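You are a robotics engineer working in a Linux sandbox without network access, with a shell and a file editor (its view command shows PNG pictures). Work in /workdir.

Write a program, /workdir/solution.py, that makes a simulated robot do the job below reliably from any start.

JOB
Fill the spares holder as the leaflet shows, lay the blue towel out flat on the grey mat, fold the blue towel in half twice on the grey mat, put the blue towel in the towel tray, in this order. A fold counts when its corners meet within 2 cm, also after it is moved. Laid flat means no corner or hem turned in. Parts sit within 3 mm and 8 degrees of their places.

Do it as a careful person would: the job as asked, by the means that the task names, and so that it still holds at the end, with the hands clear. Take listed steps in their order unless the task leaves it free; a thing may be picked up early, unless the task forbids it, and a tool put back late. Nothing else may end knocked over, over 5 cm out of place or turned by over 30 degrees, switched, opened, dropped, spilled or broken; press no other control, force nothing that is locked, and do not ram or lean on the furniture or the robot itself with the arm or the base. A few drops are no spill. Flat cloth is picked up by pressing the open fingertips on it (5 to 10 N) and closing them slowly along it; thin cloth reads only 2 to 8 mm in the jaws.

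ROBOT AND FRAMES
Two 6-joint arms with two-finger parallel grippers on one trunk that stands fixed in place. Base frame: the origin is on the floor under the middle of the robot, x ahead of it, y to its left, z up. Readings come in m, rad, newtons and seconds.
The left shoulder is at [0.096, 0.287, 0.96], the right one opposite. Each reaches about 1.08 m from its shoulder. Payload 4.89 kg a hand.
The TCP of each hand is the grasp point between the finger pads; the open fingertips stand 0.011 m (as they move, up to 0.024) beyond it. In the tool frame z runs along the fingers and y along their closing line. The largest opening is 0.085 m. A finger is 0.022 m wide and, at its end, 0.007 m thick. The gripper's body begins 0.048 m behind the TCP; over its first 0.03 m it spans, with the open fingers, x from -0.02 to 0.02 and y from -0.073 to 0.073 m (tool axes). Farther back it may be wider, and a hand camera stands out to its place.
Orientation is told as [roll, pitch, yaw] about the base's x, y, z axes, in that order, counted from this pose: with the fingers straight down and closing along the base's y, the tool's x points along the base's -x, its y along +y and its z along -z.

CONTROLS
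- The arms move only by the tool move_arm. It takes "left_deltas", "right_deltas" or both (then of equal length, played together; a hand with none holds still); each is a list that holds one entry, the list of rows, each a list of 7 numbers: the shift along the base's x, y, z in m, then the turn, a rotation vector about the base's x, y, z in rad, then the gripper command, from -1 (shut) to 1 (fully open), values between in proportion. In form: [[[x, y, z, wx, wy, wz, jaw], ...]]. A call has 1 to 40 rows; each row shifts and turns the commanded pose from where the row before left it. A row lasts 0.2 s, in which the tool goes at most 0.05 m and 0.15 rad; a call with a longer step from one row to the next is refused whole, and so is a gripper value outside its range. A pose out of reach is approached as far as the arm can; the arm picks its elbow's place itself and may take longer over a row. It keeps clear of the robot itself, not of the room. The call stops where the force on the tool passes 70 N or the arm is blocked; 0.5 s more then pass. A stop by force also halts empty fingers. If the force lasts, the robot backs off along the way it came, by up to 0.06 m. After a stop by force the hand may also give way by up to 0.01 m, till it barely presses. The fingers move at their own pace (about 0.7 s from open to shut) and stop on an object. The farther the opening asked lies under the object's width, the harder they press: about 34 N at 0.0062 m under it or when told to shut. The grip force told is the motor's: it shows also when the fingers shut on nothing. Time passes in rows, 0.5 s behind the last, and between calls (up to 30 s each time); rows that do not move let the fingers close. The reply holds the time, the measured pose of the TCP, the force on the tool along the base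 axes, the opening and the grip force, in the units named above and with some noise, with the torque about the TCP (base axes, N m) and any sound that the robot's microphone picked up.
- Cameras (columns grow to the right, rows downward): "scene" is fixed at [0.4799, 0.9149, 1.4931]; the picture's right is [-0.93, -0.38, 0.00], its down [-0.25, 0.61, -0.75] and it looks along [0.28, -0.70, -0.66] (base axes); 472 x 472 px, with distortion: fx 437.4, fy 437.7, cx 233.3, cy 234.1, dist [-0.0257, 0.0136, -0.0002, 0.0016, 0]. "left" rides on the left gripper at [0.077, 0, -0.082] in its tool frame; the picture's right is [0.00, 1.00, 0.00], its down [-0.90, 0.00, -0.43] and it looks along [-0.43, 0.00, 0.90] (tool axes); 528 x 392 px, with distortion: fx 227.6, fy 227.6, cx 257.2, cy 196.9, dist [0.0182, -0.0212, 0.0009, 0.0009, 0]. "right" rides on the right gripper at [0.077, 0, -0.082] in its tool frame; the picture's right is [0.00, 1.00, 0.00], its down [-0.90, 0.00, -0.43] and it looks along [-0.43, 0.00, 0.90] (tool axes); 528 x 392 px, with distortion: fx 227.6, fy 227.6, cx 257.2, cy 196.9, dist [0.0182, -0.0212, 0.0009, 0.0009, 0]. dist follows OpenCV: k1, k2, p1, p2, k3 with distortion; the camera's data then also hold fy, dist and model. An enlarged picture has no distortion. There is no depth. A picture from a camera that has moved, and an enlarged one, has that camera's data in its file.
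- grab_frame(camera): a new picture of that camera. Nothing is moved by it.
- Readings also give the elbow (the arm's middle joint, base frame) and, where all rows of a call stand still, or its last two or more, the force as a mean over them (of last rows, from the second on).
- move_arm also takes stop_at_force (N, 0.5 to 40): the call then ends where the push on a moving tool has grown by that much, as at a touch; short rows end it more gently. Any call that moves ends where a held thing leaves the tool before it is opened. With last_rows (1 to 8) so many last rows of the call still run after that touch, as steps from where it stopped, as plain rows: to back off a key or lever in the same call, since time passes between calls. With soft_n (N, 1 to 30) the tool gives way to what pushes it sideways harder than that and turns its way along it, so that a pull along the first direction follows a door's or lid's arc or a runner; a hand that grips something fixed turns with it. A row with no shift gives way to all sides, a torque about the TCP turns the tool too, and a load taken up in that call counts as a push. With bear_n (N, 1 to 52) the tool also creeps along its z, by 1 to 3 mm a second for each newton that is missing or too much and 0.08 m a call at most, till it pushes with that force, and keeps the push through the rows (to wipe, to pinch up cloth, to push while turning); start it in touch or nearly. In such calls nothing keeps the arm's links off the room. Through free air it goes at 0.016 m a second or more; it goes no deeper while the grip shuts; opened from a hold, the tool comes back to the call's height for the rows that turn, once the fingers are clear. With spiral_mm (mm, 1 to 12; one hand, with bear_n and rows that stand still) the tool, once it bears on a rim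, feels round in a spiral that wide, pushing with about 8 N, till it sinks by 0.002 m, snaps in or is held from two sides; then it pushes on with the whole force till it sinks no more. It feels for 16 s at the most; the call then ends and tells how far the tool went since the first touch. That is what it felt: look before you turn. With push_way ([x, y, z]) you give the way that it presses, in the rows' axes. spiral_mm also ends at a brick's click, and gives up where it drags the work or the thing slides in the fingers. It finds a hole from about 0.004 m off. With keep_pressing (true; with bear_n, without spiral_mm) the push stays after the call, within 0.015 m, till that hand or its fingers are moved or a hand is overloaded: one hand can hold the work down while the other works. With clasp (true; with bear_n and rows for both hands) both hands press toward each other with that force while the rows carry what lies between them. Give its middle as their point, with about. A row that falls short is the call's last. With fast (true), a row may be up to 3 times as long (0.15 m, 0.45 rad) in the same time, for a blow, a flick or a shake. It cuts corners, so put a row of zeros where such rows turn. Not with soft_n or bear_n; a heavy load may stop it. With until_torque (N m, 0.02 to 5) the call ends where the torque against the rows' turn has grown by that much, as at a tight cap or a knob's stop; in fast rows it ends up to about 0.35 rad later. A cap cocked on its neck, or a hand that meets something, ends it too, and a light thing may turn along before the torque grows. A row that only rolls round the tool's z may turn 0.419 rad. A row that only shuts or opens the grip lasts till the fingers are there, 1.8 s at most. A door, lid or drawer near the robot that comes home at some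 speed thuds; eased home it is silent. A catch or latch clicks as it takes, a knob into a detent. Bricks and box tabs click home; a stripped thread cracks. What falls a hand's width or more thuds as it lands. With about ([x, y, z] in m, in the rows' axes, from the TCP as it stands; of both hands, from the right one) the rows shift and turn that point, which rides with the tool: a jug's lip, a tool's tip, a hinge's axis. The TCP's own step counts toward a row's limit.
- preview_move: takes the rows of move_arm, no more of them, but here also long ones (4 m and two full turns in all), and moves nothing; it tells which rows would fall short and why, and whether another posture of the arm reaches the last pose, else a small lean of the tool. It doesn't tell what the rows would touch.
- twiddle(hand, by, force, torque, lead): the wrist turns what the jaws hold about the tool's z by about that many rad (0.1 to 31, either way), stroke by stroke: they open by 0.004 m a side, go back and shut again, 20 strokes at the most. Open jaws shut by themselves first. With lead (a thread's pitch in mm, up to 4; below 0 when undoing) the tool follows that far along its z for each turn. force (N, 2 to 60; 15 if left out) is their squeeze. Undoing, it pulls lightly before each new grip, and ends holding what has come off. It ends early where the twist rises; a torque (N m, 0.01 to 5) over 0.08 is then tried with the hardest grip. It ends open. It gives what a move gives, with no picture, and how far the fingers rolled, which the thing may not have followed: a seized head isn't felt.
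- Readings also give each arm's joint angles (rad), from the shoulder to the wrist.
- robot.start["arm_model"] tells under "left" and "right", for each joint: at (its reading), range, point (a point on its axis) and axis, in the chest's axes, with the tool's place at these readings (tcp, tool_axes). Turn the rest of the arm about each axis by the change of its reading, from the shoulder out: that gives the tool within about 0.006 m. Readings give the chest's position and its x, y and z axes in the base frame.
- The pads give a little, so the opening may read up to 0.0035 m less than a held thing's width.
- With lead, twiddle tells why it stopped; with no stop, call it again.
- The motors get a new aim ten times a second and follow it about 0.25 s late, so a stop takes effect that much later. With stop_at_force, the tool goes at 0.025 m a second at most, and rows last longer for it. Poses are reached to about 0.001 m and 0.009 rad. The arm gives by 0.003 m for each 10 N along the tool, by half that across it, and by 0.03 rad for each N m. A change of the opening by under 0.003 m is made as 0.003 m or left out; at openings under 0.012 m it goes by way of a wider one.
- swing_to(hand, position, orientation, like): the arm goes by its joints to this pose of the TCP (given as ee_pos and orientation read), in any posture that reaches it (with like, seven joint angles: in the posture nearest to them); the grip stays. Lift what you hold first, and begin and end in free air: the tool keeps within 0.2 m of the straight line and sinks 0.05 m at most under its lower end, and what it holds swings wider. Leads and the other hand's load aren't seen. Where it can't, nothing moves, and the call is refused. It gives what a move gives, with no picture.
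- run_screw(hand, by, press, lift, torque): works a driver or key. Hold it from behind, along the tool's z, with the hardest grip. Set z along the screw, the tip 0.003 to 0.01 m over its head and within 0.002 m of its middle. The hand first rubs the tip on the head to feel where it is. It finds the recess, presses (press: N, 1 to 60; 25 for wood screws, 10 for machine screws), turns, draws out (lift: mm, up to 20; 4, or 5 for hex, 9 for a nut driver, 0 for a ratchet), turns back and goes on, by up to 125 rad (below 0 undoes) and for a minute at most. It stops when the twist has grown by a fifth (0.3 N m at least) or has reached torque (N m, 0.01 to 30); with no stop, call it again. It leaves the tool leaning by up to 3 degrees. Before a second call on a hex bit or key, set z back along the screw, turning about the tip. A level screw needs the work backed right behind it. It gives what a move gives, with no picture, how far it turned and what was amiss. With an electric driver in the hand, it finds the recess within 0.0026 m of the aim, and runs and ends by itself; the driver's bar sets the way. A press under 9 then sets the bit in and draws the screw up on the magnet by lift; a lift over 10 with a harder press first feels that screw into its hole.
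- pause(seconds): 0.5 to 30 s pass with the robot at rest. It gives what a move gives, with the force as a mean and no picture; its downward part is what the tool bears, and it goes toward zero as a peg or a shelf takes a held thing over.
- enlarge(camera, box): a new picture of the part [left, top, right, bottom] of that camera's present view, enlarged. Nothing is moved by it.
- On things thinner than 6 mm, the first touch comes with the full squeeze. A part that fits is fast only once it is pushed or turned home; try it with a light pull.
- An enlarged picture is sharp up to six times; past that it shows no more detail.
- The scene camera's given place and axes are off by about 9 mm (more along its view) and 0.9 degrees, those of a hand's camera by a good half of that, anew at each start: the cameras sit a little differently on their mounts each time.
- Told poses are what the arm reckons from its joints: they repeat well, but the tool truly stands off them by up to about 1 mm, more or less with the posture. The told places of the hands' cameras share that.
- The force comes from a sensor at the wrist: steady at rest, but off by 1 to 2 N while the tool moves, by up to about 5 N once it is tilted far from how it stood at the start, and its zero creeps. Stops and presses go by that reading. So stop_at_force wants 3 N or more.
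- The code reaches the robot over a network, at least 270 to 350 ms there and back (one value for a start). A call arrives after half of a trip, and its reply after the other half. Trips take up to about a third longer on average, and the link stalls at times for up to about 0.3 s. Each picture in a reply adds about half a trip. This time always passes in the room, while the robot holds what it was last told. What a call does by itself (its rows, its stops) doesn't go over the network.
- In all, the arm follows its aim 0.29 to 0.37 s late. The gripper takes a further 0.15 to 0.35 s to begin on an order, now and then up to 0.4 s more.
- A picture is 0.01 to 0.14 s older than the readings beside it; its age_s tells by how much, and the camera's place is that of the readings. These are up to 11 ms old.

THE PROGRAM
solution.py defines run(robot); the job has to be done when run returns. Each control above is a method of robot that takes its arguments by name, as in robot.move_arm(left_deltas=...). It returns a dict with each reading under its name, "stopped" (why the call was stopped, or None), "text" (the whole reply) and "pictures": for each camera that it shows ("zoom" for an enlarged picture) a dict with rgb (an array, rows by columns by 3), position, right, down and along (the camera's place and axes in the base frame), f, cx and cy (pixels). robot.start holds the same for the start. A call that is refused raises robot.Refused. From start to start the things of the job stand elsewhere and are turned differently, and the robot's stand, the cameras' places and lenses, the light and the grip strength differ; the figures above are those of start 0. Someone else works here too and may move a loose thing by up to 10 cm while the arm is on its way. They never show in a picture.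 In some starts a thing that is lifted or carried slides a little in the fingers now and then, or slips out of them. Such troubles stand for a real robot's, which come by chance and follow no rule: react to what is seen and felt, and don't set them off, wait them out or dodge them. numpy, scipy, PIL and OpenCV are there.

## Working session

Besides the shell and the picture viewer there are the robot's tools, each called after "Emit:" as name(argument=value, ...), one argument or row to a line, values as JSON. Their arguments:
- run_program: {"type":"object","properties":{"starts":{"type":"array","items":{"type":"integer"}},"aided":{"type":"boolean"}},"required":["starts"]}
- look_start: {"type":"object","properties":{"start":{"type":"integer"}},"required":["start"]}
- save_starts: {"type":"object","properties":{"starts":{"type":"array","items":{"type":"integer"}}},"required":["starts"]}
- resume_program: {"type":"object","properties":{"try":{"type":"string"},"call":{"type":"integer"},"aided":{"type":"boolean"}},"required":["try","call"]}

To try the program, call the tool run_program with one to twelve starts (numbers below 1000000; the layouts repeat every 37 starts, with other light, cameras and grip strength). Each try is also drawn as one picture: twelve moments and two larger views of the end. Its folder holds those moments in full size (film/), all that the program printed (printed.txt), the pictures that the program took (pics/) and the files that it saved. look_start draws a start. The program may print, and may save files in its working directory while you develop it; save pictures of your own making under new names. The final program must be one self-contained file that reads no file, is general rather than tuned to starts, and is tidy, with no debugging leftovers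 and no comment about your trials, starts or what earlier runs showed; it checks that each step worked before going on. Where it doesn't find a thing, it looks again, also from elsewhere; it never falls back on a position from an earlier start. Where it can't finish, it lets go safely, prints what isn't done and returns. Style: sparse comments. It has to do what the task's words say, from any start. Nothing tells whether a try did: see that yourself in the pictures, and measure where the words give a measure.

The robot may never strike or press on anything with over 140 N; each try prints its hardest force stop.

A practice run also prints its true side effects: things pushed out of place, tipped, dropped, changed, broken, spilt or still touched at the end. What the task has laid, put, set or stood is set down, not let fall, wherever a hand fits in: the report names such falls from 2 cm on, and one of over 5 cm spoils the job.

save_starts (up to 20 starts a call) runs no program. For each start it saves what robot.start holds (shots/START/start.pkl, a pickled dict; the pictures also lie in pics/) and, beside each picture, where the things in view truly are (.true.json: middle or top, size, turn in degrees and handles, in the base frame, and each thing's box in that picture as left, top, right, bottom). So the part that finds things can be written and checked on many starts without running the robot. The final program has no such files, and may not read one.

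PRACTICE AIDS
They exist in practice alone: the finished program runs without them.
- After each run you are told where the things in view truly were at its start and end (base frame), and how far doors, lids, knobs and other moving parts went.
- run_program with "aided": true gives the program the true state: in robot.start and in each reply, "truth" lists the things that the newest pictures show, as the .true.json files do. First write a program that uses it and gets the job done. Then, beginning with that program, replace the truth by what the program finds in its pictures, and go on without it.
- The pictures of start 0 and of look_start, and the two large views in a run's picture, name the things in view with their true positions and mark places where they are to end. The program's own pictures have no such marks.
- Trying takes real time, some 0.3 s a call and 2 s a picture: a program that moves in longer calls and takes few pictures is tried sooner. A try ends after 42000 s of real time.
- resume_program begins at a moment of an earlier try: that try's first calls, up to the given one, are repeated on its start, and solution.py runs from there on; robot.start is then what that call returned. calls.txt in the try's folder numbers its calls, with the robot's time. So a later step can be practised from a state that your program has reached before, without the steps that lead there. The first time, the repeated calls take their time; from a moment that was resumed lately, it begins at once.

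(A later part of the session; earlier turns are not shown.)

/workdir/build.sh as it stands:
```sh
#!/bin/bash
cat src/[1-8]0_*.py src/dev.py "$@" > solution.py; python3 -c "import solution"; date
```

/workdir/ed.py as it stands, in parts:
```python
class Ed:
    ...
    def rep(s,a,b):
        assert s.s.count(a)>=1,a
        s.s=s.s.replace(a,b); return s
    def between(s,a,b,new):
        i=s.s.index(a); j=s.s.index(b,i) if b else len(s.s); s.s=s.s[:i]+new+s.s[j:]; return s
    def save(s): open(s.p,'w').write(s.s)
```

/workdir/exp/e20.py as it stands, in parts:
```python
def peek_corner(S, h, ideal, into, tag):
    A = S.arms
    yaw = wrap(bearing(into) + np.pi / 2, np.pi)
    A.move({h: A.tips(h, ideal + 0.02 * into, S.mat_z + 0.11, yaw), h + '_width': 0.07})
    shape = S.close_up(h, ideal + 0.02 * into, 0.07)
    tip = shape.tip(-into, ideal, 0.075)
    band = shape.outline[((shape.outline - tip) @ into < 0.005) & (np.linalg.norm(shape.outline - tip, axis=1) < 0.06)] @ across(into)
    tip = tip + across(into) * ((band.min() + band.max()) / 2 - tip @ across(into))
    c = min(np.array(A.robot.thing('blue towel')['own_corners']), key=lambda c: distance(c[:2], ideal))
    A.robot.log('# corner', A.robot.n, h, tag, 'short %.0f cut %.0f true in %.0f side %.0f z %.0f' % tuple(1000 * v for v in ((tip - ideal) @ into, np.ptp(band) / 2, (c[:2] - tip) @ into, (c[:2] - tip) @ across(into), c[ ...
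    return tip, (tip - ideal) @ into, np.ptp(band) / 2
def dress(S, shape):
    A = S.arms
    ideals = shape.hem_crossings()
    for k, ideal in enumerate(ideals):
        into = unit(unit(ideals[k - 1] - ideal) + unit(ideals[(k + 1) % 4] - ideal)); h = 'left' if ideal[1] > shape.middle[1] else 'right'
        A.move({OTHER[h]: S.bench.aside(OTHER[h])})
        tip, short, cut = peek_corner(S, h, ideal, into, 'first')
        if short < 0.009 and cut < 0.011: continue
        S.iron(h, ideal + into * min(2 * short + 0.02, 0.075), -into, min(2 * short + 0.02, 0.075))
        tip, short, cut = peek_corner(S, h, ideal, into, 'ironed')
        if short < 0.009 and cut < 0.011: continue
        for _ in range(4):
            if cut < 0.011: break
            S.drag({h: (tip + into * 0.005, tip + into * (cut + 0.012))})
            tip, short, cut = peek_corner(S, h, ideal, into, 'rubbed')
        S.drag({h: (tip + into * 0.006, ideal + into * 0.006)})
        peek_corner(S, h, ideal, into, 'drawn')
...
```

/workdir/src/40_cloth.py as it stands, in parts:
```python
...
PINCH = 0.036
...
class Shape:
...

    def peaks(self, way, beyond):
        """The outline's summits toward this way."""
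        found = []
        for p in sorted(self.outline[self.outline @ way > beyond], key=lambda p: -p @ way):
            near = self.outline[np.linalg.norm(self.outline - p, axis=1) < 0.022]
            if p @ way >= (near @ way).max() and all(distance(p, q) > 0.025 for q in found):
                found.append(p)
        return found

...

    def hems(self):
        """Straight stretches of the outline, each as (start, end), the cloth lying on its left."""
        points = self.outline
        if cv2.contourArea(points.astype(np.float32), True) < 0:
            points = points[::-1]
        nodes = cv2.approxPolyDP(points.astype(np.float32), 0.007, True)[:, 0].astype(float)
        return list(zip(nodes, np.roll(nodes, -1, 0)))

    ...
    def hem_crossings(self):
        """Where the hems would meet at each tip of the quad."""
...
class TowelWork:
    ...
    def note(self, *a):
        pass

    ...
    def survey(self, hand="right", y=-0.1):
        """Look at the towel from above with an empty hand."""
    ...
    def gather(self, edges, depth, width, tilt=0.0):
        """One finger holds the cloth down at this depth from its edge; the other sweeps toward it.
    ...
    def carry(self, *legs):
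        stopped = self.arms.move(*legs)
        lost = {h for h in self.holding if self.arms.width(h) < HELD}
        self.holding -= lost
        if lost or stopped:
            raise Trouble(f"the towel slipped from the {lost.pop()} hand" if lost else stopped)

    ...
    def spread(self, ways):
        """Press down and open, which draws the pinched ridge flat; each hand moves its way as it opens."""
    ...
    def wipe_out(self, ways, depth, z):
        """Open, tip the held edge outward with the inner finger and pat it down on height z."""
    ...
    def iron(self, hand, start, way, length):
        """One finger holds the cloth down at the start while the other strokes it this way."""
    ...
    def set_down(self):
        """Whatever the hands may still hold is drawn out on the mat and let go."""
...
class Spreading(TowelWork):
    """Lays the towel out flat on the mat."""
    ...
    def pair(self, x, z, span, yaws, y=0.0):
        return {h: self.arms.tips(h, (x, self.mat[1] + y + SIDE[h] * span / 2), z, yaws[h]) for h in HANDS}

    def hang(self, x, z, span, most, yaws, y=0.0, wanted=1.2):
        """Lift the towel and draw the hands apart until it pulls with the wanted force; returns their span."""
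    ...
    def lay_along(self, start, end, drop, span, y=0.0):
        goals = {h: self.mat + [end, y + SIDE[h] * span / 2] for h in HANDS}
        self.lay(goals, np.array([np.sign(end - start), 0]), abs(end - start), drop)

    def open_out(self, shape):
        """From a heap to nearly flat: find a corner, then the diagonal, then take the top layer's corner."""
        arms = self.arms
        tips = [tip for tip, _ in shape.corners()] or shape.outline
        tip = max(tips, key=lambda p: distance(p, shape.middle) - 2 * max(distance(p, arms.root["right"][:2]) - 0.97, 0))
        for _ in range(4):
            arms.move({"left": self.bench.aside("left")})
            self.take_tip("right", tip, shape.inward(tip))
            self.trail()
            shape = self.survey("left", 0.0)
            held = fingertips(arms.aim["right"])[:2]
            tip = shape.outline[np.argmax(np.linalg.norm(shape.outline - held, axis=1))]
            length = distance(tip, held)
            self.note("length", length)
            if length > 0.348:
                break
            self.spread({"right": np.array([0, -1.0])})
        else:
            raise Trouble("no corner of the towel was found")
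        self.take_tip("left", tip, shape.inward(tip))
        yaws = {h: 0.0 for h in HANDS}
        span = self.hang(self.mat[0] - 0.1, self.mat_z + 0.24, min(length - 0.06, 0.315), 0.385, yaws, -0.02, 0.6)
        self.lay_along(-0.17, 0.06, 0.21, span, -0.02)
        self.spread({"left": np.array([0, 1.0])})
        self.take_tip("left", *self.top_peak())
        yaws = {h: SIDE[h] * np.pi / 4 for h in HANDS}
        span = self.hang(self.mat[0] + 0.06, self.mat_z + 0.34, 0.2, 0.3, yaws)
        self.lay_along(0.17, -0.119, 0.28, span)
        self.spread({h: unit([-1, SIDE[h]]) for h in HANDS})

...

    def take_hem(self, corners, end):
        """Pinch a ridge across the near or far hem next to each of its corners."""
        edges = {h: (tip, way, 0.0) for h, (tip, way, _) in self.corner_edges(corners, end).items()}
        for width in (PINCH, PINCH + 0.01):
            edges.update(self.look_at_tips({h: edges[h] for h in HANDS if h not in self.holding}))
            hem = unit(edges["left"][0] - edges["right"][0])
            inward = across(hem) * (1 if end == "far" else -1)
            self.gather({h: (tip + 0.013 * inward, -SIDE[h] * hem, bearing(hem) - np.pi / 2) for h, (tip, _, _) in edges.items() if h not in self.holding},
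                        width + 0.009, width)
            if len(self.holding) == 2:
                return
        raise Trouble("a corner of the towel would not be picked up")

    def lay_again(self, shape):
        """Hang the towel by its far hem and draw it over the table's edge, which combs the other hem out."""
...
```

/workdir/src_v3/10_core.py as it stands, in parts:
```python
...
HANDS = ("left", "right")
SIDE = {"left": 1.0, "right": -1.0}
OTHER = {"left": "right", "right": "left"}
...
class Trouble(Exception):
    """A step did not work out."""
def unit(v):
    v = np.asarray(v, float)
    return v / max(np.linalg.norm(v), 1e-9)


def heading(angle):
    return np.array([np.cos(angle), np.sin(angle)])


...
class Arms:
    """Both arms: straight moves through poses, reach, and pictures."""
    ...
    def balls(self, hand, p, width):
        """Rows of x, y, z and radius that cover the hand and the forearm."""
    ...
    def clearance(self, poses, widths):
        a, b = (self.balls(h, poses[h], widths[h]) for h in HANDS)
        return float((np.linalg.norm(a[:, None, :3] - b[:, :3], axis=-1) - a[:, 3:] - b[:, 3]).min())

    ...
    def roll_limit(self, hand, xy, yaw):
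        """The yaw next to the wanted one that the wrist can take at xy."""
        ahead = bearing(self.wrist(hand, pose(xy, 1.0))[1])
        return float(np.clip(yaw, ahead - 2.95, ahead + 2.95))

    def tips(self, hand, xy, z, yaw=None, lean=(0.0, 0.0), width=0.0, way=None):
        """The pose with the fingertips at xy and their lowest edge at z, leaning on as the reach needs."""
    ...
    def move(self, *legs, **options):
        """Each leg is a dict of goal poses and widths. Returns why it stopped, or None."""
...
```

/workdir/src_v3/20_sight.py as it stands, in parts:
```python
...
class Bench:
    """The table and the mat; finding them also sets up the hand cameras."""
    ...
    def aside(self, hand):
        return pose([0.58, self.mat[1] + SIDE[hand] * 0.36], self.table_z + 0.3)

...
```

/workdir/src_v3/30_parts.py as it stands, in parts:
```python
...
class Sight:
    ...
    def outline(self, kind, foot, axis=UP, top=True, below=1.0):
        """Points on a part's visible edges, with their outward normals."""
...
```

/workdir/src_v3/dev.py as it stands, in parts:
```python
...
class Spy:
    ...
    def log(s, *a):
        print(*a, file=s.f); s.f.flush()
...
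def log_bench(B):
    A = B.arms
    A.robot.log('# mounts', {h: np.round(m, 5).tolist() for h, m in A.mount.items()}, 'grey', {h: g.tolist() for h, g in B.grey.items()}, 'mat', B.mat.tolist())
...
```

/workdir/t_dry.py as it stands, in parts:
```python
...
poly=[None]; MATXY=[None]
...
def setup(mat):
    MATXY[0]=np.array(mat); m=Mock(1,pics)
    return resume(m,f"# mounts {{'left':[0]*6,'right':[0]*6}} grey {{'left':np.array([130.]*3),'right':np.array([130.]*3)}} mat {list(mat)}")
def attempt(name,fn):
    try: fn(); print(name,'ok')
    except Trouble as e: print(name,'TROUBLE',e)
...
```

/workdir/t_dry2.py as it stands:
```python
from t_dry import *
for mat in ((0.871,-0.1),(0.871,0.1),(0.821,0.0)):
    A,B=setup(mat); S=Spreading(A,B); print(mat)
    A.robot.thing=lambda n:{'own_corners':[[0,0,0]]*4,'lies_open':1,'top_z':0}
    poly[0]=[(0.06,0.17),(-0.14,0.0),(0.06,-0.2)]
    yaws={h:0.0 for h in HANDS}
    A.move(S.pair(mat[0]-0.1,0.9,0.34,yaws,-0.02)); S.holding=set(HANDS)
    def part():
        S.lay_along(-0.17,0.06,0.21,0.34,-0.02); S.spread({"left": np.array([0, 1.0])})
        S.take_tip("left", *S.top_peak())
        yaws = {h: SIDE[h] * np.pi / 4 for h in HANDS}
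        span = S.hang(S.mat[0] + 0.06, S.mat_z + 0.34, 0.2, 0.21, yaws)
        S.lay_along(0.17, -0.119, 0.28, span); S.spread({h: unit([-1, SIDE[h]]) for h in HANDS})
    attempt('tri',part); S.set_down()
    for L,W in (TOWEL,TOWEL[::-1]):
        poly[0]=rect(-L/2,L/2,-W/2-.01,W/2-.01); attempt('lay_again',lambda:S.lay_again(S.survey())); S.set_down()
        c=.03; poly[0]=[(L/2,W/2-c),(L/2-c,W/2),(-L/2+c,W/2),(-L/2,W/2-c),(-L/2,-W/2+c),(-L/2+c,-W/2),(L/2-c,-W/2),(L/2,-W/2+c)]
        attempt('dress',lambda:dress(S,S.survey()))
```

View /workdir/view/a.png

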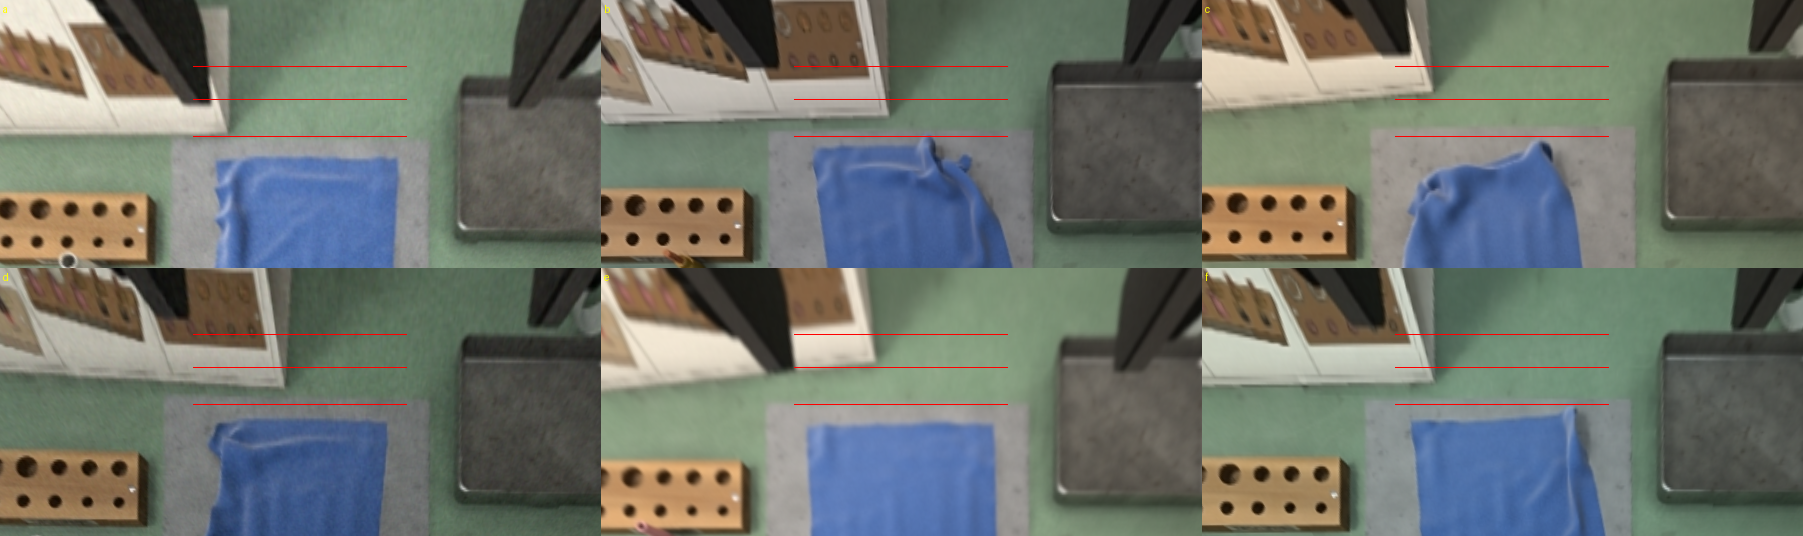

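```bash
cd /workdir; cat > t_cross.py <<'EOF'
from t_dry import *
for mat in ((0.871,0.1),(0.821,0.0),(0.871,0.0),(0.821,0.1)):
  A,B=setup(mat); mat=np.array(mat)
  for low in HANDS:
    up=OTHER[low]; s=SIDE[low]
    for span in (0.23,0.26):
      best=[]
      for ly in (0,np.pi*-s):
       for uy in (0,np.pi*s,np.pi*-s):
        for lean in (0.5,0.7,0.9):
         for ang in (0,0.4,0.8):
          for lift in (0.02,0.07):
            Q=mat+[-0.14,-s*span/2]; P=mat+[-0.14,s*span/2]
            try:
                a=A.tips(low,Q,0.744+lift,ly,lean*heading(-s*ang)); b=A.tips(up,P,0.744,uy,width=0.046,way=np.array([1.,0]))
            except Trouble: continue
            if abs(A.roll_limit(low,Q,ly)-ly)>0.01 or abs(A.roll_limit(up,P,uy)-uy)>0.01: continue
            bl=A.balls(low,a,0.0)[10:16]; floor=(bl[:,2]-bl[:,3]).min()-0.744
            best.append((round(A.clearance({low:a,up:b},{low:0,up:0.046}),3),round(floor,3),round(ly,1),round(uy,1),lean,ang,lift,round(float(np.hypot(*b[4:])),2)))
      best=[b for b in best if b[1]>0.005]
      print(mat,low,span,[max([b for b in best if b[4]==l] or [()]) for l in (0.5,0.7,0.9)])
EOF
python3 t_cross.py | sed 's/np.float64//g'
```

```text
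[0.871 0.1  ] left 0.23 [(-0.057, (0.106), -3.1, 3.1, 0.5, 0.4, 0.02, 0.08), (-0.01, (0.091), -3.1, 3.1, 0.7, 0.4, 0.02, 0.08), (0.018, (0.073), -3.1, 3.1, 0.9, 0.4, 0.02, 0.08)]
[0.871 0.1  ] left 0.26 [(-0.062, (0.155), -3.1, 3.1, 0.5, 0, 0.07, 0.14), (-0.034, (0.091), -3.1, 3.1, 0.7, 0.4, 0.02, 0.14), (0.012, (0.073), -3.1, 3.1, 0.9, 0.4, 0.02, 0.14)]
[0.871 0.1  ] right 0.23 [(-0.05, (0.105), 3.1, 0, 0.5, 0.8, 0.02, 0.0), (-0.007, (0.091), 3.1, 0, 0.7, 0.4, 0.02, 0.0), (0.032, (0.071), 3.1, -3.1, 0.9, 0, 0.02, 0.0)]
[0.871 0.1  ] right 0.26 [(-0.055, (0.105), 3.1, 0, 0.5, 0, 0.02, 0.0), (-0.002, (0.09), 3.1, 0, 0.7, 0, 0.02, 0.0), (0.048, (0.071), 3.1, -3.1, 0.9, 0, 0.02, 0.0)]
[0.821 0.   ] left 0.23 [(-0.047, (0.105), -3.1, 3.1, 0.5, 0.8, 0.02, 0.0), (0.001, (0.091), -3.1, 3.1, 0.7, 0.4, 0.02, 0.0), (0.034, (0.071), -3.1, 3.1, 0.9, 0, 0.02, 0.0)]
[0.821 0.   ] left 0.26 [(-0.044, (0.105), -3.1, 3.1, 0.5, 0, 0.02, 0.0), (-0.001, (0.09), -3.1, 3.1, 0.7, 0, 0.02, 0.0), (0.04, (0.071), -3.1, 3.1, 0.9, 0, 0.02, 0.0)]
[0.821 0.   ] right 0.23 [(-0.047, (0.105), 3.1, 0, 0.5, 0.8, 0.02, 0.0), (0.001, (0.091), 3.1, 0, 0.7, 0.4, 0.02, 0.0), (0.034, (0.071), 3.1, -3.1, 0.9, 0, 0.02, 0.0)]
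[0.821 0.   ] right 0.26 [(-0.044, (0.105), 3.1, 0, 0.5, 0, 0.02, 0.0), (-0.001, (0.09), 3.1, 0, 0.7, 0, 0.02, 0.0), (0.04, (0.071), 3.1, 0, 0.9, 0, 0.02, 0.0)]
[0.871 0.   ] left 0.23 [(-0.047, (0.105), -3.1, 3.1, 0.5, 0.8, 0.02, 0.0), (-0.002, (0.091), -3.1, 3.1, 0.7, 0.4, 0.02, 0.0), (0.033, (0.071), -3.1, 3.1, 0.9, 0, 0.02, 0.0)]
[0.871 0.   ] left 0.26 [(-0.056, (0.105), -3.1, 3.1, 0.5, 0, 0.02, 0.0), (-0.019, (0.091), -3.1, 3.1, 0.7, 0.4, 0.02, 0.0), (0.03, (0.073), -3.1, 3.1, 0.9, 0.4, 0.02, 0.0)]
[0.871 0.   ] right 0.23 [(-0.047, (0.105), 3.1, 0, 0.5, 0.8, 0.02, 0.0), (-0.002, (0.091), 3.1, 0, 0.7, 0.4, 0.02, 0.0), (0.033, (0.071), 3.1, -3.1, 0.9, 0, 0.02, 0.0)]
[0.871 0.   ] right 0.26 [(-0.056, (0.105), 3.1, 0, 0.5, 0, 0.02, 0.0), (-0.019, (0.091), 3.1, 0, 0.7, 0.4, 0.02, 0.0), (0.03, (0.073), 3.1, -3.1, 0.9, 0.4, 0.02, 0.0)]
[0.821 0.1  ] left 0.23 [(-0.032, (0.106), -3.1, 3.1, 0.5, 0.4, 0.02, 0.0), (0.014, (0.091), -3.1, 3.1, 0.7, 0.4, 0.02, 0.0), (0.036, (0.071), -3.1, 3.1, 0.9, 0, 0.02, 0.0)]
[0.821 0.1  ] left 0.26 [(-0.047, (0.105), -3.1, 3.1, 0.5, 0.8, 0.02, 0.0), (-0.005, (0.091), -3.1, 3.1, 0.7, 0.4, 0.02, 0.0), (0.035, (0.073), -3.1, 3.1, 0.9, 0.4, 0.02, 0.0)]
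[0.821 0.1  ] right 0.23 [(-0.046, (0.105), 3.1, 0, 0.5, 0.8, 0.02, 0.0), (-0.011, (0.091), 3.1, 0, 0.7, 0.4, 0.02, 0.0), (0.031, (0.071), 3.1, -3.1, 0.9, 0, 0.02, 0.0)]
[0.821 0.1  ] right 0.26 [(-0.058, (0.105), 3.1, 0, 0.5, 0, 0.02, 0.0), (-0.005, (0.09), 3.1, 0, 0.7, 0, 0.02, 0.0), (0.035, (0.071), 3.1, 0, 0.9, 0, 0.02, 0.0)]
```

```bash
cd /workdir; python3 - <<'EOF'
from ed import Ed
e=Ed('src/40_cloth.py')
e.rep('        for _ in range(4):\n            arms.move({"left": self.bench.aside("left")})','        for least in (0.335, 0.32, 0.31, 0.3):\n            arms.move({"left": self.bench.aside("left")})')
e.rep('if length > 0.348:','if length > least:')
e.between('        span = self.hang(self.mat[0] - 0.1, self.mat_z + 0.24','    def take_hem','''        span = self.hang(self.mat[0] + 0.02, self.mat_z + 0.24, min(length - 0.06, 0.315), 0.385, yaws, -0.02, 0.6)
        self.lay_along(0.1, -0.164, 0.21, span, -0.02)
        self.spread({"left": np.array([0, 1.0])})
        shape = self.survey("left", 0.05)
        apex = shape.tip(np.array([1.0, 0]))
        band = shape.outline[shape.outline[:, 0] > apex[0] - 0.03]
        overlap = np.array([apex[0] + 0.03 - np.ptp(band[:, 1]) / 2, (band[:, 1].min() + band[:, 1].max()) / 2])
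        for width in (PINCH + 0.002, PINCH + 0.012):
            if "left" not in self.holding:
                self.gather({"left": (overlap, np.array([-1.0, 0]), -np.pi / 2)}, width + 0.012, width)
        if "left" not in self.holding:
            raise Trouble("the top layer would not be pinched")
        span = self.hang(self.mat[0] + 0.04, self.mat_z + 0.34, 0.18, 0.3, {h: -SIDE[h] * np.pi / 2 for h in HANDS}, -0.02)
        self.carry(self.pair(self.mat[0] + 0.1, self.mat_z + 0.33, span, {h: -SIDE[h] * 2.2 for h in HANDS}, -0.02))
        self.lay_along(0.16, -0.145, 0.28, span, -0.02)
        self.note("peek", HANDS)
        self.wipe_out({h: unit([-1, SIDE[h]]) for h in HANDS}, 0.025, self.mat_z + 0.002)

''')
e.between('    def peaks(self','    def hems','')
e.save()
e=Ed('exp/e20.py')
e.between('def dress',None,'''def dress(S, shape, near_only=False):
    A = S.arms
    ideals = shape.hem_crossings()
    for k, ideal in enumerate(ideals):
        if near_only and ideal[0] > shape.middle[0]: continue
        into = unit(unit(ideals[k - 1] - ideal) + unit(ideals[(k + 1) % 4] - ideal)); h = 'left' if ideal[1] > shape.middle[1] else 'right'
        A.move({OTHER[h]: S.bench.aside(OTHER[h])})
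        tip, short, cut = peek_corner(S, h, ideal, into, 'first')
        for _ in range(2):
            if short < 0.009 and cut < 0.011: break
            L = min(max(short, cut), 0.035); length = min(2 * L + 0.02, 0.075)
            S.iron(h, tip + into * (length - L), -into, length)
            tip, short, cut = peek_corner(S, h, ideal, into, 'ironed')
def run(robot):
    robot = Spy(robot); A = Arms(robot); B = Bench(A); log_bench(B)
    S = Spreading(A, B)
    lays = 0
    for _ in range(3):
        try:
            shape = S.survey()
            if lays:
                if shape.share > 0.85: dress(S, shape); S.survey()
                break
            if shape.share > 0.7:
                dress(S, shape, True); shape = S.survey(); lays += 1; S.lay_again(shape)
            else: S.open_out(shape)
        except Trouble as e: robot.log('# trouble', e); S.set_down()
''').rep("    tip = shape.tip(-into, ideal, 0.075)\n","    tip = shape and shape.tip(-into, ideal, 0.075)\n    if tip is None: return ideal, 0, 0\n")
e.p='/workdir/exp/e21.py'; e.save()
e=Ed('t_dry2.py'); e.between("    poly[0]=[(0.06","    for L,W","""    poly[0]=[(0.06,0.0),(-0.15,0.0),(-0.2,-0.42),(-0.02,-0.2)]; attempt('open_out',lambda:S.open_out(S.survey())); S.set_down()
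""").save()
EOF
./build.sh exp/e21.py; python3 t_dry2.py; tail -5 /tmp/m/log.txt | cut -c1-100; grep -c span /tmp/m/log.txt
```

```text
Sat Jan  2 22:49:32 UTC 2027
(0.871, -0.1)
open_out ok
lay_again ok
dress ok
lay_again ok
dress ok
(0.871, 0.1)
open_out ok
lay_again ok
dress ok
lay_again ok
dress ok
(0.821, 0.0)
open_out ok
lay_again ok
dress ok
lay_again ok
dress ok
239 move_arm wall 4 t 201.0 | l [0.6888267327368284, 0.11317328323721662, 0.7608440819124637] F [0.0
240 move_arm wall 4 t 202.0 | l [0.6888267327368284, 0.11317328323721662, 0.8308440819124636] F [0.0
241 move_arm wall 4 t 203.0 | l [0.679142157081403, 0.12285785889264172, 0.8780000000000001] F [0.0,
242 enlarge wall 4 t 203.0 {'camera': 'left', 'box': [132, 75, 392, 270]} TEXT  towel [[0, 0, 0], [0
# corner 242 left ironed short 21 cut 26 true in -394 side -567 z -744
4
```

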